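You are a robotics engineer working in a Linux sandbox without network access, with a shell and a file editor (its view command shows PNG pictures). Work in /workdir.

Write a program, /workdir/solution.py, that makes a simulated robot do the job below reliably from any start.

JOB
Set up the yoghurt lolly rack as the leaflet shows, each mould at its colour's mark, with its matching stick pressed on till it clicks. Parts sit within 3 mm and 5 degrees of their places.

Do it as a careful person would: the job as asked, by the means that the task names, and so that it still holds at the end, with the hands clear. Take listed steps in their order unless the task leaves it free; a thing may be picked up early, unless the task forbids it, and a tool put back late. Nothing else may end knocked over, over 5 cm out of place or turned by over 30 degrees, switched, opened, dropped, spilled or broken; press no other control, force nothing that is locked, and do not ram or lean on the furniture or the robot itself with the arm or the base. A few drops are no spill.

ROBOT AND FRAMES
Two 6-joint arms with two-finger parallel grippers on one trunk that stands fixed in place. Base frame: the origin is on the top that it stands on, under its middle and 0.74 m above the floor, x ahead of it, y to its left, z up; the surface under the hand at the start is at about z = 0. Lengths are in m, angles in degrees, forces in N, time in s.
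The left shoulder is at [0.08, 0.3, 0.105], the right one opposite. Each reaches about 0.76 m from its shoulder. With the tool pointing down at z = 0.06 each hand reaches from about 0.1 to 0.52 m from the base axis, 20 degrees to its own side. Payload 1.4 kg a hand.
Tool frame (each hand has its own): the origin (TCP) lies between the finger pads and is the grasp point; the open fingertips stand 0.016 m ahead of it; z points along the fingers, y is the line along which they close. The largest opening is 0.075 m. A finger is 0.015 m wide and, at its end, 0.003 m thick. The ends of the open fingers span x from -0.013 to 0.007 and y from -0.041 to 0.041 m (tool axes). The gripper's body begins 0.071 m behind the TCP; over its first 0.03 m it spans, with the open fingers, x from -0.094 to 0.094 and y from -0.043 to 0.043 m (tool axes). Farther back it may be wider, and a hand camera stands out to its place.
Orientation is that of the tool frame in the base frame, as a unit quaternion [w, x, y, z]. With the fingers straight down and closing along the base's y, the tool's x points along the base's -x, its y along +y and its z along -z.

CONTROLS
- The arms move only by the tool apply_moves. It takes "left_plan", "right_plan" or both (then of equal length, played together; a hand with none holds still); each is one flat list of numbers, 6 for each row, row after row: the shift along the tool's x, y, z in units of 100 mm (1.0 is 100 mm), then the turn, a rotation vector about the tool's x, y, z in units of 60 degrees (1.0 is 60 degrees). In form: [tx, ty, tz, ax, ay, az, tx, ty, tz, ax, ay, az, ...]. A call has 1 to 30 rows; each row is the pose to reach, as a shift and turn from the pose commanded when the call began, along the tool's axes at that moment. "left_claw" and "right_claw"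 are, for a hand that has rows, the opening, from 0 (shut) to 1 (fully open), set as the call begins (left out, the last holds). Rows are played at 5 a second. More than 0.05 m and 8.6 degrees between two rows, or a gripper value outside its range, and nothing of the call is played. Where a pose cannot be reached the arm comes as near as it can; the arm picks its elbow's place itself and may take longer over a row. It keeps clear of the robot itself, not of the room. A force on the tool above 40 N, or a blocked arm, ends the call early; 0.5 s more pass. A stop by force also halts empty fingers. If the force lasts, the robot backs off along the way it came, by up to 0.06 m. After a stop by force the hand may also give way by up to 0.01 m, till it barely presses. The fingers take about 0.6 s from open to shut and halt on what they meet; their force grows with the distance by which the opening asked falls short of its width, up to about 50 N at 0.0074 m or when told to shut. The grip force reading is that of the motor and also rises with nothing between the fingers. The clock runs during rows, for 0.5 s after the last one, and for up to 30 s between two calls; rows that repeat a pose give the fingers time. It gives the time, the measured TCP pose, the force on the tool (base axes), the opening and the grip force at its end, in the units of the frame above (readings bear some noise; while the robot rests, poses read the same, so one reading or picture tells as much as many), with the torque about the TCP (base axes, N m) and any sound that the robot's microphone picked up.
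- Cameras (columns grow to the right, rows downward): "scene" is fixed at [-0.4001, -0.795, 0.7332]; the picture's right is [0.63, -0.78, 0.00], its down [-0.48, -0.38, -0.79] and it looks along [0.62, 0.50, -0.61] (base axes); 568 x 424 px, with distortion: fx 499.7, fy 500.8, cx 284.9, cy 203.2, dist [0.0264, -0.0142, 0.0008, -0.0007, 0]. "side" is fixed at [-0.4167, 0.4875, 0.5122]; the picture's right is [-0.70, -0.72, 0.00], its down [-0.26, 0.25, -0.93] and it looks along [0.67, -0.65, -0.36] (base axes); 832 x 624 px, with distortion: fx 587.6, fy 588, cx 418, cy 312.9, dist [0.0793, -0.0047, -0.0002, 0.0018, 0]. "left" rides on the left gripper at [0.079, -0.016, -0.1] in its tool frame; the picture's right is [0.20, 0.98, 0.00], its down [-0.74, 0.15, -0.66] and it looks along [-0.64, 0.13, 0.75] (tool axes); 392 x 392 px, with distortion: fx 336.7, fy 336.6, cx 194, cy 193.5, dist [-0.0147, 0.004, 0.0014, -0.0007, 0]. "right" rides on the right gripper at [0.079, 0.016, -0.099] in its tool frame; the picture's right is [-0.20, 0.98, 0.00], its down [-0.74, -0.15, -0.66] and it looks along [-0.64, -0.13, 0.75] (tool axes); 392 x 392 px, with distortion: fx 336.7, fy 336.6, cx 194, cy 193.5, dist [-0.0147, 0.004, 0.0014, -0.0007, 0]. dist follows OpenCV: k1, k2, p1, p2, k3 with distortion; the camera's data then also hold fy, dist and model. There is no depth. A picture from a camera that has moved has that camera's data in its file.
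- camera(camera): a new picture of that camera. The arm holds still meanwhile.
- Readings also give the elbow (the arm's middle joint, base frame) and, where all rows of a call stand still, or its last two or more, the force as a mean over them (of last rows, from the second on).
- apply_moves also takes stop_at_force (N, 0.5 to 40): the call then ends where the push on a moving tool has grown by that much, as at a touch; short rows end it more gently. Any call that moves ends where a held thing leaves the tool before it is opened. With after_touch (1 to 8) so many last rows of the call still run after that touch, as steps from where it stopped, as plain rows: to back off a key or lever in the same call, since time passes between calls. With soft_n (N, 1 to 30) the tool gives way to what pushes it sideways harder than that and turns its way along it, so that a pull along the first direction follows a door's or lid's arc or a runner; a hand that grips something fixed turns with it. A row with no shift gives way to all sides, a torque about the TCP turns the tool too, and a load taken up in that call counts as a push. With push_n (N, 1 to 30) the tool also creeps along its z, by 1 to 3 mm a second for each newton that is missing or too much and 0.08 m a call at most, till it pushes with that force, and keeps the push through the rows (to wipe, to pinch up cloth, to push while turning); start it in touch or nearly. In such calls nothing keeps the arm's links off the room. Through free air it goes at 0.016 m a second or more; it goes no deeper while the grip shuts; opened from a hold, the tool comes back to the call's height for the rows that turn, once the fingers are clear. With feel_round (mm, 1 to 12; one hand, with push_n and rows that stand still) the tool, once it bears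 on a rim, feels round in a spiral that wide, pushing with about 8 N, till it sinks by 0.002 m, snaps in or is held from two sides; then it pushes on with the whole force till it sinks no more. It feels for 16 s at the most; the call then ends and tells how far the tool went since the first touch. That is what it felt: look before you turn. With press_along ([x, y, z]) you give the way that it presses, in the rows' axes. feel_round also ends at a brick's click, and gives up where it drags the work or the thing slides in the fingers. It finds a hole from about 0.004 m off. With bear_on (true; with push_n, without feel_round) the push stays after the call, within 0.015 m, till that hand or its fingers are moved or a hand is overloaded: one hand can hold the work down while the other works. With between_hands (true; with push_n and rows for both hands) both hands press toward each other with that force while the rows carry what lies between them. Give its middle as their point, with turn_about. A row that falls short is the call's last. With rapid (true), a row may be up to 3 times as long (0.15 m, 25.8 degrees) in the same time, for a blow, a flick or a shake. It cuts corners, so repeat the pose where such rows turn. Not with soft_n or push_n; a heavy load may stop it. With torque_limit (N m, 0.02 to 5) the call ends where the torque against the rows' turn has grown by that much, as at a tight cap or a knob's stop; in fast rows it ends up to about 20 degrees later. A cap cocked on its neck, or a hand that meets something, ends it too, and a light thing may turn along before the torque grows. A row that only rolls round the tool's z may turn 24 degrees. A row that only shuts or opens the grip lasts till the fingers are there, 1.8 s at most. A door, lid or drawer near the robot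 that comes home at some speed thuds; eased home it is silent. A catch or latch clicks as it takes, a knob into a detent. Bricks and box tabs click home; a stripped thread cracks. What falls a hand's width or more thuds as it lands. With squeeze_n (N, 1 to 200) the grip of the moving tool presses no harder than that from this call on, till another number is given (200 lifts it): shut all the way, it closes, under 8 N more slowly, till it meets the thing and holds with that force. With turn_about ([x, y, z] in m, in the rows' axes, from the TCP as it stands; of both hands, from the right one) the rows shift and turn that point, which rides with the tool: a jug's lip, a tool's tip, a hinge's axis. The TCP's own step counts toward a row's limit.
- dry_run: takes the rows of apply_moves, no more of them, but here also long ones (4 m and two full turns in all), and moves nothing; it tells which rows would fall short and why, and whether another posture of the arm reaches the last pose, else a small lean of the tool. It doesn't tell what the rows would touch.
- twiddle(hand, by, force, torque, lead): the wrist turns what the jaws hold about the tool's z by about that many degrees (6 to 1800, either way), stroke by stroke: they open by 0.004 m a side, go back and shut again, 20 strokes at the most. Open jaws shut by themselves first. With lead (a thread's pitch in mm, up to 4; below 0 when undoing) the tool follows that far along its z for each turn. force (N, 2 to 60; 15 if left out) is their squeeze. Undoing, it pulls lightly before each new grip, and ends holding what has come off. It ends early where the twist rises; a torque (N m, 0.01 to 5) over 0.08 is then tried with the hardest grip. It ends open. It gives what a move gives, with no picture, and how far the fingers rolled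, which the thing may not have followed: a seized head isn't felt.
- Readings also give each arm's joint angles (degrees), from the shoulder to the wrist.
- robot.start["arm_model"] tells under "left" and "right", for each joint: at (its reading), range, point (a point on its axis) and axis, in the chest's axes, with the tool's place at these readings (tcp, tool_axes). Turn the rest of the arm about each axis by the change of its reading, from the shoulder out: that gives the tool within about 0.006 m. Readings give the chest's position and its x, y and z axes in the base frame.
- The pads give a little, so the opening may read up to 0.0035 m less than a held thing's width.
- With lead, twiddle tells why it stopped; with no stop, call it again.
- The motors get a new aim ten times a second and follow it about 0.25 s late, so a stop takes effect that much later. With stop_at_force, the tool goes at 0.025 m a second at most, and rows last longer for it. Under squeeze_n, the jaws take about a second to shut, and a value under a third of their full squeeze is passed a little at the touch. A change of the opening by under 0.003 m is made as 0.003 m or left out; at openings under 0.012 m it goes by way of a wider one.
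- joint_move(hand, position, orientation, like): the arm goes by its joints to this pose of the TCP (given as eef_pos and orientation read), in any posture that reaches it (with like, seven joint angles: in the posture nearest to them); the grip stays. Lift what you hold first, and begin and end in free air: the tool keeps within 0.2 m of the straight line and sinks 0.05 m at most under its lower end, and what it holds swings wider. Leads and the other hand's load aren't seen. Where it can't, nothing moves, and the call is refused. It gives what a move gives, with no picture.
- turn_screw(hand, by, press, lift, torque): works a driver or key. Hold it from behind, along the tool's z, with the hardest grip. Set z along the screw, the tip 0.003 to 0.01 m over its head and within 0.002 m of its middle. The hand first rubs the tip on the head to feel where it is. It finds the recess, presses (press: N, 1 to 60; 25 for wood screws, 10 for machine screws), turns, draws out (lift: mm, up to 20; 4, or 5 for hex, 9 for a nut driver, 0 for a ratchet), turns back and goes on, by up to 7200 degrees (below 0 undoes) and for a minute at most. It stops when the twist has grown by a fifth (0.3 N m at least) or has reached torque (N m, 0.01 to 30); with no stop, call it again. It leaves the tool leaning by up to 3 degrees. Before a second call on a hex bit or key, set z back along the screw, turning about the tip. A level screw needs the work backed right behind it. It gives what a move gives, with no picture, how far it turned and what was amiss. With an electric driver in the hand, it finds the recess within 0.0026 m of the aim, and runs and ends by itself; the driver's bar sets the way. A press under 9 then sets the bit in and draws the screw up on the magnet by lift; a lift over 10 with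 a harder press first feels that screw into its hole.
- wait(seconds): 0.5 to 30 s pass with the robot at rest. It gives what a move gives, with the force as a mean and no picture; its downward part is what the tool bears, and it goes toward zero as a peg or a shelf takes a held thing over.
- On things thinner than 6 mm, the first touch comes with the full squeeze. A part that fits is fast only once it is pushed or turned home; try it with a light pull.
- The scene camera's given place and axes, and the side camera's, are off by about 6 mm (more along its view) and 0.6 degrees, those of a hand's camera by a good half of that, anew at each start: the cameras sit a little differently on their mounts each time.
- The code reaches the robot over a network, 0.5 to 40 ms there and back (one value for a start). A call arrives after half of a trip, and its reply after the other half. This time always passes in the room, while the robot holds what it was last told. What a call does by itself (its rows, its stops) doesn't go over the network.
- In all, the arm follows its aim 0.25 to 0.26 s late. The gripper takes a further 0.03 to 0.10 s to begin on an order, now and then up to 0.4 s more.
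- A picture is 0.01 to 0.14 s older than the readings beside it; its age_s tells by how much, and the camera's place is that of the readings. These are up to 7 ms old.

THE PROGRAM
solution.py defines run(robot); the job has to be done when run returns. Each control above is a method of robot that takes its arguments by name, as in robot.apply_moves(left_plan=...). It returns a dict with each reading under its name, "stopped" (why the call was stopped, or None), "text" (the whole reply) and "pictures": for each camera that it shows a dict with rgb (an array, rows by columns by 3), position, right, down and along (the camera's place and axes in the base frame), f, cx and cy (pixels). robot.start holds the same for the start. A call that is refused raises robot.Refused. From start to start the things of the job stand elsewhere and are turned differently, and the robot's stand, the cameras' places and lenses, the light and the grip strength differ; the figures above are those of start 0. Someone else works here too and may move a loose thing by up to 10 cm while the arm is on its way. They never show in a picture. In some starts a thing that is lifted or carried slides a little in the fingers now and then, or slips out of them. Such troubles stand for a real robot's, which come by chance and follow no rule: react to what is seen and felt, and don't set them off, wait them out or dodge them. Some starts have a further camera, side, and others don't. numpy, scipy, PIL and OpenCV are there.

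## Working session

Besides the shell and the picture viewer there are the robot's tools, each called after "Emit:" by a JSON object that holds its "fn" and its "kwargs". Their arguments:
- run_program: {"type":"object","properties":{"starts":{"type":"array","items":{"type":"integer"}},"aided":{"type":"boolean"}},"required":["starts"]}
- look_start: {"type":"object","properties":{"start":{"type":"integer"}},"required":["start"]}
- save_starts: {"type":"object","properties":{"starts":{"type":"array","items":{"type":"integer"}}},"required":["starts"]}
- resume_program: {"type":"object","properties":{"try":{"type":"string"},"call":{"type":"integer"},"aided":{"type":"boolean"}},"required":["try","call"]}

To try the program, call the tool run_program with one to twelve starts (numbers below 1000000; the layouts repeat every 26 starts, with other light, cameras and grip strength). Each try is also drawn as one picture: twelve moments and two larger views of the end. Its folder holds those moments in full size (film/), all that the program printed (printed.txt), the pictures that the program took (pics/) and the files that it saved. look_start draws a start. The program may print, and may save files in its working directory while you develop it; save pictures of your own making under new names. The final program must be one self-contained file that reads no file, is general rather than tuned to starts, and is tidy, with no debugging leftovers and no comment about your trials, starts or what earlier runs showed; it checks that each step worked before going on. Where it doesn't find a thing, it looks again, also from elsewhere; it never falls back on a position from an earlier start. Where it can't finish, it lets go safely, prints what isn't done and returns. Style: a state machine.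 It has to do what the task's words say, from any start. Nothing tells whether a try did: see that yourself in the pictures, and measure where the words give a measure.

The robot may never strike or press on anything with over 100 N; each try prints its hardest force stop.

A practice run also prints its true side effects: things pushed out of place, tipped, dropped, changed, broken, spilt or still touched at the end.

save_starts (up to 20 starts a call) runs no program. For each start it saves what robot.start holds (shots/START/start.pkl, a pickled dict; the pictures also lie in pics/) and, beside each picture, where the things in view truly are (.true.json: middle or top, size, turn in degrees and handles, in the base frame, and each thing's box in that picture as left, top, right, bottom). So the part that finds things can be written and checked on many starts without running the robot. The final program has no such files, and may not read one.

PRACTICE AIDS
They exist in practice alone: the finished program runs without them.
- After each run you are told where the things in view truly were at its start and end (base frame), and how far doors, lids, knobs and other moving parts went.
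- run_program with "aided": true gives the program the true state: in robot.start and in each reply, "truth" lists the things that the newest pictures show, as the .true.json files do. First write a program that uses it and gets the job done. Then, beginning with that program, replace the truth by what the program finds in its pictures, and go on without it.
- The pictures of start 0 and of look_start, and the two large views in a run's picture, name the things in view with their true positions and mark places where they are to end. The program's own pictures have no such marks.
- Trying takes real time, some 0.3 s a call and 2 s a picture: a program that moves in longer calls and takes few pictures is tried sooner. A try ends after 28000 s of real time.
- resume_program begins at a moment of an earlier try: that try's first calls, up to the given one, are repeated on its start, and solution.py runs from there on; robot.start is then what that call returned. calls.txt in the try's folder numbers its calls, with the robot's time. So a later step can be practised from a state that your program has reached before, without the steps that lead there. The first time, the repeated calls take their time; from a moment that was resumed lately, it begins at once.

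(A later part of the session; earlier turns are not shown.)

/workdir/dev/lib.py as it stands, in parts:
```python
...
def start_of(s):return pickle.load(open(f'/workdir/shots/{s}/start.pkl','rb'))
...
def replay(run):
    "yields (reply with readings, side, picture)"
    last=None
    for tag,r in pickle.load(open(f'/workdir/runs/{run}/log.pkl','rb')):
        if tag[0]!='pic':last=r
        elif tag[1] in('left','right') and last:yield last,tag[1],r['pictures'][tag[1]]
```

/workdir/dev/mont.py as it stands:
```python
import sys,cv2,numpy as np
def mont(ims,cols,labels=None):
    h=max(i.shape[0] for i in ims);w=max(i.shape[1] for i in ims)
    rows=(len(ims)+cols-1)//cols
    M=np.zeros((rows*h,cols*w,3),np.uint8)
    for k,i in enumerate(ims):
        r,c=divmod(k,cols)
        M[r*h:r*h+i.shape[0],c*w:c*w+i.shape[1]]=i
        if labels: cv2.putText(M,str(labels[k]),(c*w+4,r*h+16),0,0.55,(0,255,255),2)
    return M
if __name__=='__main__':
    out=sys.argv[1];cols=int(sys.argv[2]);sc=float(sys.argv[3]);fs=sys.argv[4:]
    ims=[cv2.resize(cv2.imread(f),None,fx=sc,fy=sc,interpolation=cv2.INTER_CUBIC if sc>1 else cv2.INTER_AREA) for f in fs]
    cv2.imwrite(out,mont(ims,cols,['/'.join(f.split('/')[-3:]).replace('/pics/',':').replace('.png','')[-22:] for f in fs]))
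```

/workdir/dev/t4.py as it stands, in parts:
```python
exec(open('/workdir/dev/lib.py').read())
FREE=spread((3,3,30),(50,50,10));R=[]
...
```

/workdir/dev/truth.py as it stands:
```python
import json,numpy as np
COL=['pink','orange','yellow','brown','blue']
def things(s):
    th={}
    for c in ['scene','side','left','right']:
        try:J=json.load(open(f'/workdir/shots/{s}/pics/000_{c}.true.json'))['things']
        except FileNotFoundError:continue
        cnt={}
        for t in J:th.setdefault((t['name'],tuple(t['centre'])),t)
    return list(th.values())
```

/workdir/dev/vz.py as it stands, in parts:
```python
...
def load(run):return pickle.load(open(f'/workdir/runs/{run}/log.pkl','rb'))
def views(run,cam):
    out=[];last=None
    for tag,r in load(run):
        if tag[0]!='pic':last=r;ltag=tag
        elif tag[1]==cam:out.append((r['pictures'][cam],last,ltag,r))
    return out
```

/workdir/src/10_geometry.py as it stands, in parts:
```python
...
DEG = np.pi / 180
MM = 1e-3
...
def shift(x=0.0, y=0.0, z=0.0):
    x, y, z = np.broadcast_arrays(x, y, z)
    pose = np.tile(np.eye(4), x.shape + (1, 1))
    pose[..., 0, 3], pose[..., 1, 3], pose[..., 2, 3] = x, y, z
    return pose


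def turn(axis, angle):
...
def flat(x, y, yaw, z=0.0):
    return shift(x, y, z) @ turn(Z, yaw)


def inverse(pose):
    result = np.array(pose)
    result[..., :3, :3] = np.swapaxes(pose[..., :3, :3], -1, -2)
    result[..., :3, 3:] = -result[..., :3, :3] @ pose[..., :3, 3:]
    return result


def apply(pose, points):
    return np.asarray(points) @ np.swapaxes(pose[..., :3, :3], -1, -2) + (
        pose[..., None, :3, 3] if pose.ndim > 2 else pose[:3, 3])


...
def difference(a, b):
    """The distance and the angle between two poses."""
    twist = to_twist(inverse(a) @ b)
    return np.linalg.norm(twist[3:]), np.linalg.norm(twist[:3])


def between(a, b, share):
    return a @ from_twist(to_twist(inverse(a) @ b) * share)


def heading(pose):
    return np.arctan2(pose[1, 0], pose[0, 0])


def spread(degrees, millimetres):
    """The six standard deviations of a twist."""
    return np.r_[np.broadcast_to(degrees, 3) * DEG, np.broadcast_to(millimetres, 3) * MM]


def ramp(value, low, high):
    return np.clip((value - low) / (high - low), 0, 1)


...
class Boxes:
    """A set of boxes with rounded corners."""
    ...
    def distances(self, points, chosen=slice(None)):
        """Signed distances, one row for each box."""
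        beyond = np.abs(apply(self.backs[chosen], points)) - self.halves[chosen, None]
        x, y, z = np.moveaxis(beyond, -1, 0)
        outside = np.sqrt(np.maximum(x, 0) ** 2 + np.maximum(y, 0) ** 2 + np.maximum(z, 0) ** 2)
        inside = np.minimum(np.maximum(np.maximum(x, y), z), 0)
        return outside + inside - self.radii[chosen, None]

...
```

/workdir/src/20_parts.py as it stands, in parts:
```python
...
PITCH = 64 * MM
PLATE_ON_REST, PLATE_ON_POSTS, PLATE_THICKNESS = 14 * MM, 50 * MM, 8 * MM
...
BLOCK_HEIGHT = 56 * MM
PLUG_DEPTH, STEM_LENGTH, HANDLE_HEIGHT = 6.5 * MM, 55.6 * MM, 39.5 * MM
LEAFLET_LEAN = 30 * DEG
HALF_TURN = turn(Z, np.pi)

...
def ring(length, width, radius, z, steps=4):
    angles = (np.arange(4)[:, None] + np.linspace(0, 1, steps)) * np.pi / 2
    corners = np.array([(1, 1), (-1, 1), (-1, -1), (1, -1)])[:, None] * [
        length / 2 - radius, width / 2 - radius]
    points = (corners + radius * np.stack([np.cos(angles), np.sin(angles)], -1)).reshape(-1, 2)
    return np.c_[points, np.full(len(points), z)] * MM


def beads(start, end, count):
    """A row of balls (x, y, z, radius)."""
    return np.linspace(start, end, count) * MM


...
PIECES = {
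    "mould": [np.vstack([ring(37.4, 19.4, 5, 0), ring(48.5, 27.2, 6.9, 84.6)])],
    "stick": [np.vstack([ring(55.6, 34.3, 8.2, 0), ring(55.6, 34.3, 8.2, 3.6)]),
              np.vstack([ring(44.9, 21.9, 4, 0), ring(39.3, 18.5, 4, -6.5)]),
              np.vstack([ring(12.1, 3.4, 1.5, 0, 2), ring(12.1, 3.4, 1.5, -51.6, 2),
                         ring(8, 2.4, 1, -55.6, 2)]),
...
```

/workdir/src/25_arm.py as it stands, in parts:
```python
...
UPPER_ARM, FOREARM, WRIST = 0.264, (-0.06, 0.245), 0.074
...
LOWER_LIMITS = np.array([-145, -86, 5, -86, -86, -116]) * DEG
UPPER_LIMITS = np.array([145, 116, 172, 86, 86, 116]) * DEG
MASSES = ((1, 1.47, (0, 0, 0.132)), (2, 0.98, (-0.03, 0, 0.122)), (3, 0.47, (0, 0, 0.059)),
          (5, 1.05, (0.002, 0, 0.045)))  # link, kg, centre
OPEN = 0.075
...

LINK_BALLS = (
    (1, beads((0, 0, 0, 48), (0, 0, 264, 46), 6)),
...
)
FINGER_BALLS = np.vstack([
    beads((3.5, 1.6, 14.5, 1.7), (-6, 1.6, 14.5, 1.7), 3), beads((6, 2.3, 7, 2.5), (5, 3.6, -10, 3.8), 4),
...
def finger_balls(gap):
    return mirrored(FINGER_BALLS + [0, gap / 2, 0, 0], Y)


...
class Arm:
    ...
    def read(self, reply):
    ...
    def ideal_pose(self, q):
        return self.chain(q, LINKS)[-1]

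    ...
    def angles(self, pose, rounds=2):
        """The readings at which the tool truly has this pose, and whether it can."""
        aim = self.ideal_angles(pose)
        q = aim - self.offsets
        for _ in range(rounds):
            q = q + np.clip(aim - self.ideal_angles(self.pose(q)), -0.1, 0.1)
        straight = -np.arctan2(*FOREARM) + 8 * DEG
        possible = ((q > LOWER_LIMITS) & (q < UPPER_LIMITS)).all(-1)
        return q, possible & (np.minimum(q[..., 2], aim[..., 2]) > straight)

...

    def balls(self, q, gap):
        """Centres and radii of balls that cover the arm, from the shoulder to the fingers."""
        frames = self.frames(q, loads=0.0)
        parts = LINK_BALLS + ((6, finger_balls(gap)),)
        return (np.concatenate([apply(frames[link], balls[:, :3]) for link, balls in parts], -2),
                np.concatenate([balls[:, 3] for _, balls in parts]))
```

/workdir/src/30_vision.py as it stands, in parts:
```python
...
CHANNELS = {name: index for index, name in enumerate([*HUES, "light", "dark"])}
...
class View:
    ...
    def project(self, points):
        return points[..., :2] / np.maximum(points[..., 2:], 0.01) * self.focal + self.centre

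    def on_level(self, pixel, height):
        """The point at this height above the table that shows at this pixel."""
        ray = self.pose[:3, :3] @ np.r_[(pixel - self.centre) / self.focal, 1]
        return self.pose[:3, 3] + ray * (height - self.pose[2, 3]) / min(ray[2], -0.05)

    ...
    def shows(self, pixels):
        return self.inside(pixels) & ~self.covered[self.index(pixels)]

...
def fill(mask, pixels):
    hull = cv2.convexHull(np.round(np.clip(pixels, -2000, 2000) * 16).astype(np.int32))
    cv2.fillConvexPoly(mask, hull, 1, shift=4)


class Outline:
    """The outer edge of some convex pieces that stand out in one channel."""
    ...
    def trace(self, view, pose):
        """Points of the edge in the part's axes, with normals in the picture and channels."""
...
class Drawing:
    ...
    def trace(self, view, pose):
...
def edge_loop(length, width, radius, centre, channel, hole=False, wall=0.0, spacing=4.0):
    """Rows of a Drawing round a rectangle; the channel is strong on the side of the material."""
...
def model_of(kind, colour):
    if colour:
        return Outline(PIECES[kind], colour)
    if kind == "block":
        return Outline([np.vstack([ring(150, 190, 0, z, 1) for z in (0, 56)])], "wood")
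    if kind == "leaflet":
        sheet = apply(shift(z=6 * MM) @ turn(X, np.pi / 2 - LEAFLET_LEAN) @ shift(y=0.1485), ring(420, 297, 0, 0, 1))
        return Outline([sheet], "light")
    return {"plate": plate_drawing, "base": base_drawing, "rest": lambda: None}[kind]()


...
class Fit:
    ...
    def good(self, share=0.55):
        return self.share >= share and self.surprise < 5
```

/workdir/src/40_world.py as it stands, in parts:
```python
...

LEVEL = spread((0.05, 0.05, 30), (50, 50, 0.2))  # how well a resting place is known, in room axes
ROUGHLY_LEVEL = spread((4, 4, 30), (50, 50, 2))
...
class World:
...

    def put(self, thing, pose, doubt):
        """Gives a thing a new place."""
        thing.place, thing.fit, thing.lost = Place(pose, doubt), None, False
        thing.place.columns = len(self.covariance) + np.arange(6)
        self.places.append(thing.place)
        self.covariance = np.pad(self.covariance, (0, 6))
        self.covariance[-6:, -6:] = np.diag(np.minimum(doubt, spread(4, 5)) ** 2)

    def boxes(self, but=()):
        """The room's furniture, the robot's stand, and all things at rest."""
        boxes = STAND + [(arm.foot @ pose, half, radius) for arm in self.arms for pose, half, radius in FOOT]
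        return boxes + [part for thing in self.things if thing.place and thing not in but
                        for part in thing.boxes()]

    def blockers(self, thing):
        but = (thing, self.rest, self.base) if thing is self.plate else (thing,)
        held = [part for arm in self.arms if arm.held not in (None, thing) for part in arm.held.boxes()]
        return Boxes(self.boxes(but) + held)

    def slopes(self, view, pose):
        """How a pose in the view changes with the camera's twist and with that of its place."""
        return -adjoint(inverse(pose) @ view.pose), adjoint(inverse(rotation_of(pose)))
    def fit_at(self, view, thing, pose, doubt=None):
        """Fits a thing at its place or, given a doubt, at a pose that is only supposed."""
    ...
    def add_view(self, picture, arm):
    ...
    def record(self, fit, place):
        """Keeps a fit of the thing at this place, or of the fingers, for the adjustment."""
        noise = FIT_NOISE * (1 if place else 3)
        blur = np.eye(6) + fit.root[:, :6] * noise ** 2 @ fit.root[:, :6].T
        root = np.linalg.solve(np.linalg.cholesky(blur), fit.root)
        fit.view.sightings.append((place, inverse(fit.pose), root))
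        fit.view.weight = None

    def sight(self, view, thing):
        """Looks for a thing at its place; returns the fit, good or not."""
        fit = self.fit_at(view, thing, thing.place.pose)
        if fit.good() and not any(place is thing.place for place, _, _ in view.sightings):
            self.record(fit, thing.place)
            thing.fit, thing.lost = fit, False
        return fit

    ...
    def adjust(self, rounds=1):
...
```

```bash
cd /workdir && sed -i 's/apply(shift(z=6 \* MM)/apply(shift(z=5 * MM)/' src/30_vision.py && cat > src/45_search.py <<'E'


# --------------------------------------------------------------------------
# Finding things whose place is unknown: rough guesses, then fits in all views.
# --------------------------------------------------------------------------

def resting(kind, rotation, support=0.0):
    """A part turned this way with its lowest point on a support, its middle over the origin."""
    corners = apply(rotation, np.vstack(PIECES[kind]))
    x, y, _ = (corners.max(0) + corners.min(0)) / 2
    return shift(-x, -y, support - corners[:, 2].min()) @ rotation


# How a part may rest: its pose, the span of headings that differ, and how surely it does so.
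RESTS = {
    "mould": [(shift(), 180, LEVEL), (resting("mould", turn(X, 92.6 * DEG)), 360, ROUGHLY_LEVEL),
              (resting("mould", turn(Y, 93.7 * DEG)), 360, ROUGHLY_LEVEL)],
    "stick": [(shift(z=BLOCK_HEIGHT + PLUG_DEPTH), 180, ROUGHLY_LEVEL)] + [
        (resting("stick", turn(X, tilt * DEG)), 360, ROUGHLY_LEVEL) for tilt in (74, 90, 112)],
}


def blobs(mask, least):
    count, labels, stats, centres = cv2.connectedComponentsWithStats(mask.astype(np.uint8))
    order = sorted(range(1, count), key=lambda index: -stats[index, 4])[:8]
    return [(labels == index, centres[index]) for index in order if stats[index, 4] >= least]


def colour_mask(view, colour):
    return (view.features[CHANNELS[colour]] > 0.5) & ~view.covered


def plate_guesses(view, height):
    """Poses of the plate that put its colour marks on patches of their colours."""
    marks = [(index - 2, view.on_level(centre, height + PLATE_THICKNESS))
             for index, colour in enumerate(COLOURS) for _, centre in blobs(colour_mask(view, colour), 20)]
    guesses = []
    for (i, first), (j, second) in itertools.combinations(marks, 2):
        if i < j and abs(np.linalg.norm(second - first) / ((j - i) * PITCH) - 1) < 0.25:
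            x, y, _ = (first + second) / 2
            pose = flat(x, y, np.arctan2(*(second - first)[1::-1]), height) @ shift(-(i + j) / 2 * PITCH, -0.0216)
            support = {k for k, point in marks
                       if np.linalg.norm(apply(pose, (k * PITCH, 0.0216, PLATE_THICKNESS)) - point) < 0.016}
            guesses.append((len(support) + (j - i) / 10, pose))
    return distinct([pose for _, pose in sorted(guesses, key=lambda guess: -guess[0])], 3)


def distinct(poses, count):
    chosen = []
    for pose in poses:
        if all(np.any(np.greater(difference(pose, other), (0.025, 0.3))) for other in chosen):
            chosen.append(pose)
            if len(chosen) == count:
                break
    return chosen


def probes(kind):
    """Pairs of points of which the first is stronger than the second in the thing's channel."""
    if kind == "base":
        pairs = [((x, 0, 12), other) for x in (-96, -32, 32, 96)
                 for other in ((x - 32, 0, 10), (x + 32, 0, 10), (x, 33, 7), (x, -33, 7))]
        return np.array(pairs) * MM, "dark"
    length, width = (150, 190) if kind == "block" else (420, 297)
    edge = edge_loop(length, width, 0, (0, 0, 0), "wood", spacing=(length + width) / 9)
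    pairs = edge[:, None, :3] + edge[:, None, 3:6] * [[-0.012], [0.012]]
    if kind == "block":
        return np.vstack([pairs, pairs + [0, 0, BLOCK_HEIGHT]]), "wood"
    return apply(SHEET, pairs), "light"


def sweep_guesses(kind, views, spots, headings):
    """The poses on the table at which the views together agree best with the thing's probes."""
    pairs, channel = probes(kind)
    scores = np.zeros((len(headings), len(spots)), np.float32)
    for view in views:
        back = inverse(view.pose)
        seen = apply(back, np.c_[spots, np.zeros(len(spots))]).astype(np.float32)
        near = (np.abs(view.project(seen) - view.centre) < view.size).all(1) & (seen[:, 2] > 0.05)
        feature = np.where(view.covered, np.nan, view.features[CHANNELS[channel]])
        for row, angle in zip(scores, headings if near.any() else ()):
            points = seen[near, None] + ((apply(turn(Z, angle), pairs.reshape(-1, 3))) @ back[:3, :3].T).astype(np.float32)
            pixels = view.project(points).astype(np.float32)
            values = cv2.remap(feature, pixels, None, cv2.INTER_NEAREST, borderValue=np.nan)
            row[near] += np.nansum(np.clip(values[:, ::2] - values[:, 1::2], -0.8, 0.8), 1)
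    best = np.unravel_index(np.argsort(-scores, axis=None)[:400], scores.shape)
    return distinct([flat(*spots[spot], headings[angle]) for angle, spot in zip(*best)], 4)


def grid(frame, xs, ys, step):
    x, y = np.meshgrid(np.arange(*xs, step), np.arange(*ys, step))
    return apply(frame, np.c_[x.ravel(), y.ravel(), 0 * x.ravel()])[:, :2]


def shadow(view, pose, pieces, corner=0, scale=1.0, shape=None):
    """The pixels that these pieces cover, in a scaled part of the picture."""
    mask = np.zeros(view.size[::-1] if shape is None else shape, np.uint8)
    for piece in pieces:
        seen = apply(inverse(view.pose) @ pose, piece)
        if seen[:, 2].min() > 0.02:
            fill(mask, (view.project(seen) - corner + 0.5) * scale - 0.5)
    return mask


def patch_guesses(view, kind, patch, centre):
    """Resting poses whose outline covers a coloured patch best, with the overlap and the doubt."""
    depth = np.linalg.norm(view.on_level(centre, 0.04) - view.pose[:3, 3])
    half = 0.075 / depth * view.focal[0]
    corner, scale = centre - half, 28 / half
    warp = np.array([[scale, 0, (0.5 - corner[0]) * scale - 0.5], [0, scale, (0.5 - corner[1]) * scale - 0.5]])
    target, shown = (cv2.warpAffine(mask.astype(np.float32), warp, (56, 56)) for mask in (patch, ~view.covered))
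    aim = np.argwhere(target > 0.5).mean(0)[::-1] if (target > 0.5).any() else np.zeros(2)
    guesses = []
    for rest, span, doubt in RESTS[kind]:
        upright = kind == "stick" and rest[2, 2] > 0.9
        pieces = PIECES[kind][::3] if upright else PIECES[kind]
        height = apply(rest, np.vstack(pieces))[:, 2].mean()
        found = []
        for angle in np.arange(0, span, 15) * DEG:
            pixel = centre
            for _ in range(3):
                pose = flat(*view.on_level(pixel, height)[:2], angle) @ rest
                drawn = shadow(view, pose, pieces, corner, scale, target.shape) * shown
                moments = cv2.moments(drawn)
                miss = aim - np.array([moments["m10"], moments["m01"]]) / max(moments["m00"], 1)
                if moments["m00"] < 1 or np.abs(miss).max() < 0.7:
                    break
                pixel = pixel + miss / scale
            found.append((np.minimum(drawn, target).sum() / np.maximum(drawn, target).sum(), pose, doubt))
        guesses += sorted(found, key=lambda guess: -guess[0])[:2]
    return guesses


class Finder:
    """Searches a set of views, all taken since anything was last moved."""

    def __init__(self, world, views):
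        self.world, self.views = world, views

    def merit(self, thing, pose, doubt, source=None):
        """Refines a guess; returns how well the views bear it out, and the refined pose."""
        rough = np.minimum(doubt, spread(7, 7))
        fits = [self.world.fit_at(view, thing, pose, rough) for view in ([source] if source else self.views)]
        first = max(fits, key=lambda fit: fit.count * fit.share ** 2)
        if not first.good(0.5):
            return -np.inf, pose
        pose = first.view.pose @ first.pose
        fits = [first] + [self.world.fit_at(view, thing, pose, np.minimum(doubt, spread(3, 2)))
                          for view in self.views if view is not first.view]
        return sum(min(fit.count, 100) * fit.showing * (fit.share - 0.55) for fit in fits), pose

    def accept(self, thing, guesses, least=15):
        """Puts the thing at the best of the guesses (thing, pose, doubt, source), if one is good."""
        rated = [(*self.merit(*guess), guess[0], guess[2]) for guess in guesses]
        if not rated or max(rating[0] for rating in rated) < least:
            return False
        _, pose, thing, doubt = max(rated, key=lambda rating: rating[0])
        self.world.put(thing, pose, doubt)
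        if doubt is LEVEL:
            levels = (PLATE_ON_REST, 0.0) if thing.kind == "plate" else (0.0,)
            level = min(levels, key=lambda height: abs(height - pose[2, 3]))
            thing.place.first_guess = flat(*pose[:2, 3], heading(pose), level)
        self.survey([thing])
        return True

    def survey(self, things):
        """Fits these things in every view, and adjusts."""
        for view in self.views:
            rough = self.world.covariance[view.arm.columns[20 - 1], view.arm.columns[20 - 1]] > DEG ** 2
            if any([self.world.sight(view, thing).good() for thing in things if thing.place]) and rough:
                self.world.adjust(2)
        self.world.adjust(2)

    def plate(self):
        plate = self.world.plate
        guesses = [(self.world.fit_at(view, plate, pose, np.minimum(LEVEL, spread(3, 3))))
                   for view in self.views for pose in plate_guesses(view, PLATE_ON_REST)]
        fits = [fit for fit in guesses if fit.good(0.7) and fit.count > 100]
        if fits:
            best = max(fits, key=lambda fit: fit.count * fit.share * -fit.view.pose[2, 2])
            pose = best.view.pose @ best.pose
            self.world.put(plate, pose, LEVEL, flat(*pose[:2, 3], heading(pose), PLATE_ON_REST), best)
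            self.survey([plate])

    def large(self, thing):
        """The base, the block or the leaflet, which stand round the plate."""
        frame = self.world.plate.pose
        if thing.kind == "leaflet":
            spots = grid(frame, (-0.25, 0.25), (0.02, 0.3), 0.01)
            headings = heading(frame) + np.arange(-24, 25, 2) * DEG
        elif thing.kind == "base":
            spots, headings = grid(frame, (-0.3, 0.3), (-0.4, 0.1), 0.008), np.arange(0, 180, 4) * DEG
        else:
            spots, headings = grid(frame, (-0.7, 0.7), (-0.5, 0.3), 0.012), np.arange(0, 180, 8) * DEG
        poses = sweep_guesses(thing.kind, self.views, spots, headings)
        self.accept(thing, [(thing, pose, LEVEL) for pose in poses])

    def patches(self, colour):
        """Patches of a colour that are large enough for a part and not yet explained, largest first."""
        world, found = self.world, []
        x = (COLOURS.index(colour) - 2) * PITCH
        marks = [ring(54, 14, 0, 8, 1) + [x, 0.0216, 0], np.vstack([ring(54, 2, 0, z, 1) for z in (0, 8)]) + [x, -0.029, 0]]
        known = [(thing.pose, PIECES[thing.kind]) for thing in world.things
                 if thing.colour == colour and (thing.holder or thing.place and not thing.lost)]
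        for view in self.views:
            explained = np.zeros(view.size[::-1], np.uint8)
            for pose, pieces in known + [(world.plate.pose, marks)]:
                explained |= shadow(view, pose, pieces)
            mask = colour_mask(view, colour) & (cv2.dilate(explained, np.ones((5, 5), np.uint8)) == 0)
            mask = cv2.morphologyEx(mask.astype(np.uint8), cv2.MORPH_CLOSE, np.ones((3, 3), np.uint8))
            for patch, centre in blobs(mask, 60):
                spot = view.on_level(centre, 0.04)
                area = patch.sum() * np.sum((spot - view.pose[:3, 3]) ** 2) / view.focal.prod()
                if 450e-6 < area < 8000e-6 and world.in_workspace(spot):
                    rim = cv2.dilate(patch.astype(np.uint8), np.ones((3, 3), np.uint8)).astype(bool) & ~patch
                    whole = view.shows(np.argwhere(rim)[:, ::-1]).mean()
                    found.append((np.sqrt(patch.sum()) * whole ** 4, view, patch, centre))
        return [patch[1:] for patch in sorted(found, key=lambda patch: -patch[0])]

    def small(self, colour):
        """The mould and the stick of a colour."""
        wanted = [thing for thing in self.world.things
                  if thing.colour == colour and not thing.holder and (thing.lost or not thing.place)]
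        for view, patch, centre in self.patches(colour)[:10] if wanted else ():
            guesses = sorted([(*guess, thing) for thing in wanted
                              for guess in patch_guesses(view, thing.kind, patch, centre)], key=lambda guess: -guess[0])
            guesses = [(thing, pose, doubt, view) for overlap, pose, doubt, thing in guesses[:5]
                       if overlap > max(0.45, guesses[0][0] - 0.15)]
            if self.accept(None, guesses):
                return self.small(colour)
E
python - <<'E'
p='/workdir/src/45_search.py';s=open(p).read()
a=s.index('    def accept(');b=s.index('    def survey(')
s=s[:a]+'''    def accept(self, guesses):
        """Puts a thing at the best of the guesses (thing, pose, doubt, source), if one is good."""
        rated = [(*self.merit(*guess), guess) for guess in guesses]
        merit, fit, guess = max(rated, key=lambda rating: rating[0], default=(0, None, None))
        if merit > 12:
            self.world.put(*guess[:3], fit)
            self.survey([guess[0]])
        return merit > 12

'''+s[b:]
s=s.replace('self.accept(None, guesses)','self.accept(guesses)').replace('self.accept(thing, [','self.accept([')
s=s.replace('''            return -np.inf, pose
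''','''            return 0, first
''').replace('''for fit in fits), pose
''','''for fit in fits), first
''').replace('and the refined pose."""','and the best fit."""')
s=s.replace("self.world.put(plate, pose, LEVEL, flat(*pose[:2, 3], heading(pose), PLATE_ON_REST), best)","self.world.put(plate, flat(*pose[:2, 3], heading(pose), PLATE_ON_REST), LEVEL, best)")
s=s.replace('''            rough = self.world.covariance[view.arm.columns[20 - 1], view.arm.columns[20 - 1]] > DEG ** 2
''','''            rough = self.world.aim_error(view) > 0.7 * DEG
''')
open(p,'w').write(s)
p='/workdir/src/40_world.py';s=open(p).read()
s=s.replace('''    def put(self, thing, pose, doubt):
        """Gives a thing a new place."""''','''    def put(self, thing, pose, doubt, fit=None):
        """Gives a thing a new place, near this pose and as the fit shows it."""''')
s=s.replace('''spread(4, 5)) ** 2)
''','''spread(4, 5)) ** 2)
        if fit:
            thing.place.pose, thing.fit = fit.view.pose @ fit.pose, fit
            self.record(fit, thing.place)
            self.adjust(2)

    def aim_error(self, view):
        """How far off the direction of a view may be."""
        slopes, columns = view.jacobian[:3], view.arm.columns
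        return np.sqrt(np.trace(slopes @ self.covariance[np.ix_(columns, columns)] @ slopes.T))

    def in_workspace(self, point):
        before_wall = not self.leaflet.place or apply(inverse(self.leaflet.pose), point)[1] < 0.22
        return before_wall and min(np.linalg.norm(point - arm.foot[:3, 3]) for arm in self.arms) < 0.85
''')
s=s.replace('LEVEL = spread((0.05, 0.05, 30), (50, 50, 0.2))','LEVEL = spread((0.1, 0.1, 30), (50, 50, 0.2))')
open(p,'w').write(s)
p='/workdir/src/30_vision.py';s=open(p).read()
a=s.index('        sheet = apply');b=s.index('    return {"plate"')
s=s[:a]+'''        return Outline([apply(SHEET, ring(420, 297, 0, 0, 1))], "light")
'''+s[b:]
open(p,'w').write(s)
p='/workdir/src/20_parts.py';s=open(p).read()
s=s.replace('HALF_TURN =','SHEET = shift(z=5 * MM) @ turn(X, np.pi / 2 - LEAFLET_LEAN) @ shift(y=0.1485)  # in the leaflet\nHALF_TURN =')
open(p,'w').write(s)
E
cat >> dev/lib.py <<'E'
NAMES={'plate':'slotted plate','base':'rack base','block':'stick block','leaflet':'leaflet','mould':'lolly mould','stick':'lolly stick'}
def centre_of(th):
    c={'mould':(0,0,.0425),'stick':(0,0,-.008),'plate':(0,0,.004),'base':(0,0,.033),'block':(0,0,.028),'leaflet':(0,.0965,.133)}[th.kind];return apply(th.pose,c)
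def compare(w,T):
    "errors of the located things against truth, after removing the common shift"
    out=[];pairs=[]
    for th in w.things:
        if th.kind=='rest':continue
        if not th.place:out.append(f'{th.name}:MISSING');continue
        c=centre_of(th);t=min([t for t in T if t['name']==NAMES[th.kind]],key=lambda t:np.linalg.norm(c-t['centre']));pairs.append((th,c,t))
    if not pairs:return ' '.join(out)
    A=np.array([np.r_[c[:2],1] for _,c,_ in pairs]);B=np.array([t['centre'][:2] for _,_,t in pairs]);k=np.linalg.norm(A[:,:2]-B,axis=1)<.04
    M=cv2.estimateAffinePartial2D(A[k,:2],B[k],method=cv2.LMEDS)[0] if k.sum()>2 else np.eye(3)[:2]
    for (th,c,t),a,b in zip(pairs,A,B):
        e=np.r_[M@a-b,c[2]-t['centre'][2]]*1000;yaw=(heading(th.pose)/DEG+np.degrees(np.arctan2(M[1,0],M[0,0]))-t['yaw']+90)%180-90;tilt=np.degrees(np.arccos(th.pose[2,2]))-t['tilt']
        if np.linalg.norm(e)>4 or abs(yaw)>5 or abs(tilt)>6:out.append(f"{th.name}:{e.round(0)} yaw{yaw:.0f} tilt{tilt:.0f}/{t['tilt']}")
    return f'shift {np.median(A[:,:2]-B,0).round(3)} scale {np.hypot(*M[0,:2]):.3f} '+' '.join(out)
E
cat > dev/t5.py <<'E'
exec(open('/workdir/dev/lib.py').read())
for run in sys.argv[1:]:
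    s=int(run.split('start')[1]);w=World(start_of(s));V=[]
    for i,(r,side,pic) in enumerate(replay(run)):
        if i%3==0:arm=w.arms[side=='right'];arm.read(r);V.append(w.add_view(pic,arm))
    f=Finder(w,V);t=[time.time()]
    f.plate();t.append(time.time())
    for th in(w.leaflet,w.base,w.block):f.large(th);t.append(time.time())
    for c in COLOURS:f.small(c);t.append(time.time())
    print(run,len(V),np.diff(t).round(1),compare(w,true_things(s)))
E
python dev/t5.py 006_start4 006_start15 006_start21
```

```text
006_start4 24 [11.7  7.1  9.7 15.2  0.7  0.3  0.9  0.3  1. ] shift [ 0.008 -0.002] scale 0.994 base:MISSING block:MISSING orange stick:MISSING yellow stick:MISSING brown stick:MISSING brown mould:[ 0.  1. -0.] yaw-24 tilt0/0
006_start15 24 [10.6  4.7  9.5  7.9  0.8  0.8  1.2  0.7  0.7] shift [-0.007 -0.007] scale 0.996 base:MISSING pink mould:MISSING orange stick:MISSING yellow stick:MISSING brown stick:MISSING leaflet:[-1. -5.  0.] yaw1 tilt1/0 orange mould:[ -8.  15. -14.] yaw-19 tilt87/0
006_start21 24 [10.5  6.   9.3 14.1  0.8  0.2  0.2  0.4  0.6] shift [-0.009  0.001] scale 0.990 base:MISSING block:MISSING pink mould:MISSING pink stick:MISSING orange stick:MISSING yellow stick:MISSING brown stick:MISSING orange mould:[ 0.  0. -1.] yaw-17 tilt0/0 blue mould:[  24. -907.  -31.] yaw81 tilt98/0
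```

```bash
cd /workdir && python - <<'E'
p='/workdir/src/10_geometry.py';s=open(p).read()
s=s.replace('''        """Signed distances, one row for each box."""
        beyond = np.abs(apply(self.backs[chosen], points)) - self.halves[chosen, None]
''','''        """Signed distances, one row for each chosen box."""
        beyond = np.abs(apply(self.backs[chosen], points)) - self.halves[chosen, None]
''')
open(p,'w').write(s)
p='/workdir/src/25_arm.py';s=open(p).read()
a=s.index('LINK_BALLS = (');b=s.index('FINGER_BALLS')
s=s[:a]+'''# Balls that cover the links, and the hand in the tool's axes, with some room to spare.
LINK_BALLS = (
    (1, beads((0, 0, 0, 52), (0, 0, 264, 52), 6)),
    (2, np.vstack([beads((-52, 0, 5, 54), (-60, 0, 200, 42), 5), beads((-60, 0, 245, 48), 0, 1)])),
    (3, np.vstack([beads((0, 0, 74, 41), (-60, 0, 74, 41), 3), beads((-45, 0, 30, 35), 0, 1)])),
    (6, np.vstack([beads((-44, 0, -135, 35), (-44, 0, -108, 35), 2), beads((0, 0, -125, 11), (50, 0, -112, 11), 3)]
        + [beads((x, -41, -78, 11), (x, 41, -78, 11), 5) for x in (-85, -57, -30, -5)])),
)
CAMERA_BALL = 24 * MM
'''+s[b:]
a=s.index('    def balls(')
s=s[:a]+'''    def bodies(self, gap):
        """The groups of balls that make up the arm, each with the link that carries it."""
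        camera = np.r_[self.given_mount[:3, 3], CAMERA_BALL][None]
        return [*LINK_BALLS, (6, camera), (6, finger_balls(gap))]

    def boxes(self):
        """The arm and its load as they stand, for the other arm to keep clear of."""
        frames = self.frames(self.q)
        balls = [(frames[link], ball) for link, group in self.bodies(self.gap)[:3] for ball in group]
        balls += [(frames[6], ball) for ball in np.array([(-44, 0, -90, 75), (79, 0, -99, 40), (-10, 0, -25, 65)]) * MM]
        return [(frame @ shift(*ball[:3]), np.zeros(3), ball[3]) for frame, ball in balls] + (
            self.held.boxes() if self.held else [])
'''
open(p,'w').write(s)
E
cat > src/50_paths.py <<'E'


# --------------------------------------------------------------------------
# Room to move in, paths through it, and postures to look from.
# --------------------------------------------------------------------------

HOME = np.array([0, -30, 98, 78, 0, 0]) * DEG  # drawn in, high up
JOINT_REACH = np.array([0.4, 0.5, 0.4, 0.25, 0.18, 0.1])  # how far each joint swings the hand
TABLE = box((6000, 6000, 100), (0, 0, -50))
ROOMY = 30 * MM  # clearances are not measured beyond this
TALLEST_PART = 0.105  # what stands on the table stays below this
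FENCE = 0.27  # an arm stays this near to its foot until the leaflet and the wall are known


class Space:
    """The clearance of an arm with this opening, and with a load (balls in the tool's axes)."""

    def __init__(self, world, arm, gap, load=None, but=(), more=()):
        self.arm, self.fenced = arm, world.leaflet.place is None
        other = next(other for other in world.arms if other is not arm)
        shunned = other.boxes() + ([] if self.fenced else world.leaflet.boxes()[2:]) + STAND[1:]
        boxes = world.boxes(but, arm) + [TABLE, *more]
        boxes += [(pose, half, radius + 0.015) for pose, half, radius in shunned]
        self.boxes = Boxes(boxes + [(arm.foot @ pose, half, radius) for pose, half, radius in FOOT])
        self.bodies = arm.bodies(gap) + ([] if load is None else [(6, load)])
        self.floor = -1.0

    def clearance(self, q):
        frames, room = self.arm.frames(q), np.full(len(q), ROOMY)
        upper_arm = inverse(frames[1])
        for link, balls in self.bodies:
            middle = balls[:, :3].mean(0)
            extent = (np.linalg.norm(balls[:, :3] - middle, axis=1) + balls[:, 3]).max()
            points, radii = apply(frames[link], balls[:, :3]), balls[:, 3]
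            near = self.boxes.distances(points.mean(1)) < extent + ROOMY
            near[-len(FOOT):] &= link > 1
            chosen, postures = np.nonzero(near)
            np.minimum.at(room, postures, (self.boxes.distances(points[postures], chosen) - radii).min(1))
            if link == 6:
                x, y, z = np.moveaxis(apply(upper_arm, points), -1, 0)
                beside = np.sqrt(x ** 2 + y ** 2 + (z - np.clip(z, 0, UPPER_ARM)) ** 2) - 0.055
                room = np.minimum(room, (np.minimum(beside, points[..., 2] - self.floor) - radii).min(1))
            if self.fenced:
                out = np.linalg.norm(points[..., :2] - self.arm.foot[:2, 3], axis=-1) + radii
                room = np.minimum(room, FENCE + 0.015 - out.max(1))
        return room

    def lowest(self, q):
        """The height of the lowest point of the hand and its load."""
        pose = self.arm.pose(q)
        return np.min([(apply(pose, balls[:, :3])[..., 2] - balls[:, 3]).min(-1)
                       for link, balls in self.bodies if link == 6], 0)

    def free(self, a, b, margin):
        line = np.linspace(a, b, int(travel(a, b) / 0.012) + 2)
        return all(self.clearance(part).min() > margin for part in (line[2::5], line) if len(part))

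    def path(self, start, goal, margin=15 * MM):
        """Postures from start to goal, above the parts if that can be done; None if there are none."""
        ends = np.array([start, goal])
        self.floor = -1.0
        margin = min(margin, self.clearance(ends).min() - 1.5 * MM)
        ups = [[end + share * np.r_[0, HOME[1:4] - end[1:4], 0, 0] for share in (0.15, 0.4, 1)]
               + [np.r_[end[0], HOME[1:]]] for end in ends]
        random = np.random.default_rng(0)
        detours = (start + goal + 2 * np.r_[ends[:, 0].mean(), HOME[1:]]) / 4 + random.normal(0, 0.45, (60, 6))
        detours = np.clip(detours, LOWER_LIMITS, UPPER_LIMITS)
        detours = detours[self.clearance(detours) > margin][:20]
        routes = [[]] + [[via] for via in [*ups[0], *ups[1], *detours]] + [[a, b] for a in ups[0] for b in ups[1]]
        routes += [[a, via, b] for a in ups[0][:2] for via in detours for b in ups[1][:2]]
        routes = sorted(([start, *route, goal] for route in routes), key=lambda route: sum(map(travel, route, route[1:])))
        for floor in (min(TALLEST_PART, self.lowest(ends).min() - margin - 3 * MM), -1.0):
            self.floor, known = floor, {}
            for route in routes:
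                for a, b in zip(route, route[1:]):
                    key = a.tobytes() + b.tobytes()
                    if key not in known:
                        known[key] = self.free(a, b, margin)
                    if not known[key]:
                        break
                else:
                    self.floor = -1.0
                    return route
        return None

    def hover(self, pose, height):
        """A roomy posture about this far above or behind a pose, from which it is a short way in."""
        outward = np.arctan2(*(pose[:2, 3] - self.arm.foot[:2, 3])[::-1])
        at = flat(*pose[:2, 3], outward, pose[2, 3])
        poses = np.array([shift(z=height * share * up) @ at @ turn(Y, -lean * DEG) @ inverse(at)
                          @ pose @ shift(z=-height * share * (1 - up))
                          for share in (1, 0.6, 0.3) for lean in (0, 8, 18) for up in (1, 0.5, 0)])
        goal, _ = self.arm.angles(pose)
        q, possible = self.arm.angles(poses)
        room = np.where(possible, self.clearance(q), -1)
        margin = min(self.clearance(goal[None])[0] - 1.5 * MM, 5 * MM)
        for index in np.argsort(-np.minimum(room, 18 * MM) + np.arange(len(q)) * 1e-4):
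            if room[index] > margin and self.free(q[index], goal, margin):
                return q[index]
        return goal


def travel(a, b):
    """About how far the hand goes between two postures."""
    return np.linalg.norm((a - b) * JOINT_REACH, axis=-1)


class Outlooks:
    """Many postures of an arm from which its camera looks at the table."""

    def __init__(self, arm, count=40000):
        q = np.random.default_rng(1).uniform(LOWER_LIMITS, UPPER_LIMITS, (count, 6))
        q[:, 1] = np.minimum(q[:, 1] * 0.6 - 0.2, 1.0)
        pitch = np.random.default_rng(2).uniform(115, 200, count) * DEG
        q[:, 3] = pitch - q[:, 1] - q[:, 2]
        cameras = arm.ideal_pose(q) @ arm.given_mount
        self.arm, self.q = arm, q[(np.abs(q[:, 3]) < UPPER_LIMITS[3]) & (cameras[:, 2, 2] < -0.5)
                                  & (cameras[:, 2, 3] > 0.17)]

    def quality(self, view, cameras, points):
        """How well each camera pose would show each point, from 0 to 1, if nothing is in between."""
        seen = apply(inverse(cameras), points)
        pixels, distance = view.project(seen), np.linalg.norm(seen, axis=-1)
        clear = cv2.distanceTransform(np.pad(~view.covered, 1).astype(np.uint8), cv2.DIST_L2, 3)[1:-1, 1:-1]
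        around = clear[view.index(pixels)] * distance / view.focal[0] * (seen[..., 2] > 0.08)
        steep = (cameras[:, None, 2, 3] - points[:, 2]) / distance
        return ramp(around, 0.015, 0.05) * ramp(distance, 1.0, 0.25) * ramp(steep, 0.25, 0.75)
E
cat > src/55_grasps.py <<'E'


# --------------------------------------------------------------------------
# Grasps, and plans that bring a part to its goal, by way of the table if need be.
# --------------------------------------------------------------------------

APPROACH = 35 * MM  # the straight way in to a grasp, and out of it
OPEN_BY, RELEASE_BY = 16 * MM, 7 * MM
INSERTION = {"plate": 24 * MM, "mould": 59 * MM, "stick": 61 * MM}


class Grasps:
    """The tool's poses in a part's axes, with the width between the pads and a cost."""

    def __init__(self, points, widths, leans):
        self.poses, self.widths, self.costs = map(np.array, zip(*[
            (shift(x * MM, 0, z * MM) @ turn(Z, quarter * np.pi / 2) @ turn(Y, np.pi + lean * DEG) @ shift(z=-back * MM),
             widths[quarter % 2] * MM, cost + (lean / 45) ** 2)
            for x, z, back, cost in points for quarter in range(4) for lean in leans if widths[quarter % 2]]))


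GRASPS = {
    "plate": Grasps([(x, 4, 5, abs(x) / 25) for x in (0, -20, 20, -40, 40)], (58, 0), range(-40, 41, 8)),
    "mould": Grasps([(0, 70, 3, 0), (0, 76, 7, 0.3)], (27, 48), range(-120, 121, 8)),
    "stick": Grasps([(0, 24, 3, 0), (0, 27, 9, 0.3)], (8, 21), range(-120, 121, 8)),
}


def load_of(thing, grip):
    balls = BALLS[thing.kind]
    return np.c_[apply(grip, balls[:, :3]), balls[:, 3]]


def lift_of(thing, pose):
    """How far a part has to rise straight up before it is free."""
    if thing.kind == "plate":
        return 24 * MM if pose[2, 3] > 30 * MM else 12 * MM
    if pose[2, 2] > 0.9 and pose[2, 3] > 4 * MM:
        return 58 * MM
    return 12 * MM


class Planner:
    def __init__(self, world, thing):
        self.world, self.thing, self.grasps = world, thing, GRASPS[thing.kind]

    def costs(self, arm, pose, rise, opening, chosen=None):
        """What each grasp costs for the part at this pose; infinite where it cannot be done."""
        costs = np.full(len(self.grasps.poses), np.inf)
        chosen = np.arange(len(costs)) if chosen is None else np.asarray(chosen)
        tools = pose @ self.grasps.poses[chosen]
        tools = np.stack([tools, tools @ shift(z=-APPROACH / 2), tools @ shift(z=-APPROACH),
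                          shift(z=rise / 2) @ tools, shift(z=rise) @ tools], 1)
        q, possible = arm.angles(tools, 1)
        possible = possible.all(1) & (np.abs(q - q[:, :1]).max((1, 2)) < 1)
        for width in np.unique(self.grasps.widths[chosen[possible]]):
            these = possible & (self.grasps.widths[chosen] == width)
            entering = Space(self.world, arm, min(width + opening, OPEN), but=[self.thing],
                             more=self.thing.boxes(pose), alone=True)
            rising = Space(self.world, arm, width, but=[self.thing], alone=True)
            room = np.minimum(entering.clearance(q[these, :3].reshape(-1, 6)).reshape(-1, 3).min(1),
                              rising.clearance(q[these, 3:].reshape(-1, 6)).reshape(-1, 2).min(1))
            slack = np.minimum(q[these] - LOWER_LIMITS, UPPER_LIMITS - q[these]).min((1, 2))
            slack = np.minimum(slack, q[these, :, 2].min(1) - STRAIGHT_ELBOW)
            costs[chosen[these]] = np.where(room > 1 * MM, 2 * ramp(room, 3.5 * MM, 1 * MM)
                                            + 1.5 * ramp(slack, 8 * DEG, 0), np.inf)
        return costs

    def picks(self, arm, pose, chosen=None):
        return self.costs(arm, pose, lift_of(self.thing, pose), OPEN_BY, chosen)

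    def placings(self, arm, goal, chosen=None):
        return self.costs(arm, goal, INSERTION[self.thing.kind], RELEASE_BY, chosen) + self.grasps.costs

    def stopovers(self):
        """Poses in which the part could rest on a free spot of the table."""
        world, rest = self.world, RESTS[self.thing.kind][0 if self.thing.kind == "mould" else 2]
        spots = grid(world.leaflet.pose, (-0.7, 0.7), (-0.5, -0.05), 0.035)
        spots = spots[(spots[:, 0] > 0.08) & world.within_reach(spots, 0.5)]
        room = Boxes(world.boxes([self.thing])).distances(np.c_[spots, np.full(len(spots), 0.01)]).min(0)
        least = 0.055 if self.thing.kind == "mould" else 0.07
        spots, room = spots[room > least], room[room > least]
        angles = np.arange(0, rest[1], 30) * DEG
        poses = flat(spots[:, :1], spots[:, 1:], angles) @ rest[0]
        return poses.reshape(-1, 4, 4), np.repeat(ramp(room, least + 0.05, least), len(angles))

    def cheapest_at(self, poses, costs):
        """A quick bound on the cost of using any of these grasps (by arm) at each pose."""
        best = np.full(len(poses), np.inf)
        for arm, cost in costs.items():
            chosen = np.flatnonzero(np.isfinite(cost))
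            tools = poses[:, None] @ self.grasps.poses[chosen]
            _, possible = arm.angles(shift(z=0.02) @ tools, 0)
            extremes = apply(tools[0], HAND_EXTREMES[:, :3])[..., 2] - HAND_EXTREMES[:, 3]
            possible &= extremes.min(1) > 0
            best = np.minimum(best, np.where(possible, cost[chosen], np.inf).min(1, initial=np.inf))
        return best

    def best(self, pose, costs):
        """The cheapest (cost, arm, grasp) for the part on the table, given the grasps' other costs."""
        totals = {arm: cost + self.picks(arm, pose, np.flatnonzero(np.isfinite(cost))) for arm, cost in costs.items()}
        return min(((total.min(), arm, total.argmin()) for arm, total in totals.items()), key=lambda option: option[0])

    def plan(self, goals, starts):
        """The cheapest next move (cost, arm, grasp, where to), given the cost of each grasp by arm."""
        finals = {arm: np.array([self.placings(arm, goal) for goal in goals]) for arm in self.world.arms}
        options = []
        for arm, cost in starts.items():
            total = finals[arm] + cost
            goal, grasp = np.unravel_index(total.argmin(), total.shape)
            options.append((total.min(), arm, grasp, goals[goal]))
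        if self.thing.kind != "plate" and min(option[0] for option in options) > STOPOVER_COST + 0.5:
            finals = {arm: np.concatenate([cost[:1], cost[1:]]).min(0) for arm, cost in finals.items()}
            poses, crowding = self.stopovers()
            detour = crowding + np.linalg.norm(poses[:, :3, 3] - goals[0][:3, 3], axis=1) + STOPOVER_COST
            before, after = self.cheapest_at(poses, starts) + detour, self.cheapest_at(poses, finals)
            onward = np.minimum(after, 4 * STOPOVER_COST)
            for index in np.argsort(before + onward + np.random.default_rng(0).random(len(poses)) * 0.5)[:24]:
                if np.isfinite(before[index]):
                    cost, arm, grasp = self.best(poses[index], starts)
                    cost += detour[index] + min(self.best(poses[index], finals)[0], 4 * STOPOVER_COST)
                    options.append((cost, arm, grasp, poses[index]))
        return min(options, key=lambda option: option[0])
E
python - <<'E'
p='/workdir/src/55_grasps.py';s=open(p).read()
s=s.replace('INSERTION =','STOPOVER_COST = 3.0\nHAND_EXTREMES = np.array([(0, 0, 15, 1), (79, 0, -99, 24), (-85, 0, -78, 11)]) * MM\nINSERTION =')
s=s.replace('np.concatenate([cost[:1], cost[1:]]).min(0)','cost.min(0)')
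open(p,'w').write(s)
p='/workdir/src/25_arm.py';s=open(p).read()
s=s.replace('''        straight = -np.arctan2(*FOREARM) + 8 * DEG
''','').replace('> straight)','> STRAIGHT_ELBOW)').replace('MASSES =','STRAIGHT_ELBOW = 8 * DEG - np.arctan2(*FOREARM)\nMASSES =')
open(p,'w').write(s)
p='/workdir/src/50_paths.py';s=open(p).read()
s=s.replace('but=(), more=()):','but=(), more=(), alone=False):').replace('shunned = other.boxes() + (','shunned = ([] if alone else other.boxes()) + (')
open(p,'w').write(s)
p='/workdir/src/40_world.py';s=open(p).read()
s=s.replace('def boxes(self, but=()):','def boxes(self, but=(), mover=None):').replace('for arm in self.arms for pose, half, radius in FOOT]','for arm in self.arms if arm is not mover\n                         for pose, half, radius in FOOT]')
s=s.replace('''        return before_wall and min(np.linalg.norm(point - arm.foot[:3, 3]) for arm in self.arms) < 0.85
''','''        return before_wall and self.within_reach(point[:2], 0.85)

    def within_reach(self, spots, reach):
        return np.min([np.linalg.norm(spots - arm.foot[:2, 3], axis=-1) for arm in self.arms], 0) < reach
''')
open(p,'w').write(s)
E
sed -i '1i import os;os.environ["OPENBLAS_NUM_THREADS"]="1"' dev/lib.py
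python - <<'E'
import sys;sys.path.insert(0,'/workdir/dev')
from truth import *
import pickle
for s in (0,9,10,11):
    print([(t['centre'],t['yaw'],t['tilt'],t['size']) for t in things(s) if t['tilt']>20])
E
```

```text
[([0.075, -0.49, 0.018], 147.0, 90, [0.056, 0.035, 0.095]), ([0.187, -0.693, 0.018], 67.0, 90, [0.056, 0.035, 0.095]), ([0.177, -0.436, 0.018], -171.0, 90, [0.056, 0.035, 0.095])]
[([0.278, 0.021, 0.023], -58.0, 106, [0.056, 0.035, 0.095]), ([0.059, 0.125, 0.018], 121.0, 90, [0.056, 0.035, 0.095]), ([0.158, -0.148, 0.018], -25.0, 90, [0.056, 0.035, 0.095])]
[([0.157, 0.173, 0.012], 51.0, 88, [0.048, 0.027, 0.085]), ([0.328, -0.343, 0.014], -47.0, 74, [0.056, 0.035, 0.095]), ([0.338, -0.655, 0.021], 175.0, 112, [0.056, 0.035, 0.095]), ([0.107, -0.473, 0.018], 48.0, 90, [0.056, 0.035, 0.095]), ([0.453, -0.402, 0.018], 97.0, 90, [0.056, 0.035, 0.095])]
[([0.698, -0.508, 0.018], -59.0, 90, [0.056, 0.035, 0.095]), ([0.494, -0.594, 0.018], -141.0, 90, [0.056, 0.035, 0.095]), ([0.756, -0.24, 0.018], -127.0, 90, [0.056, 0.035, 0.095])]
```

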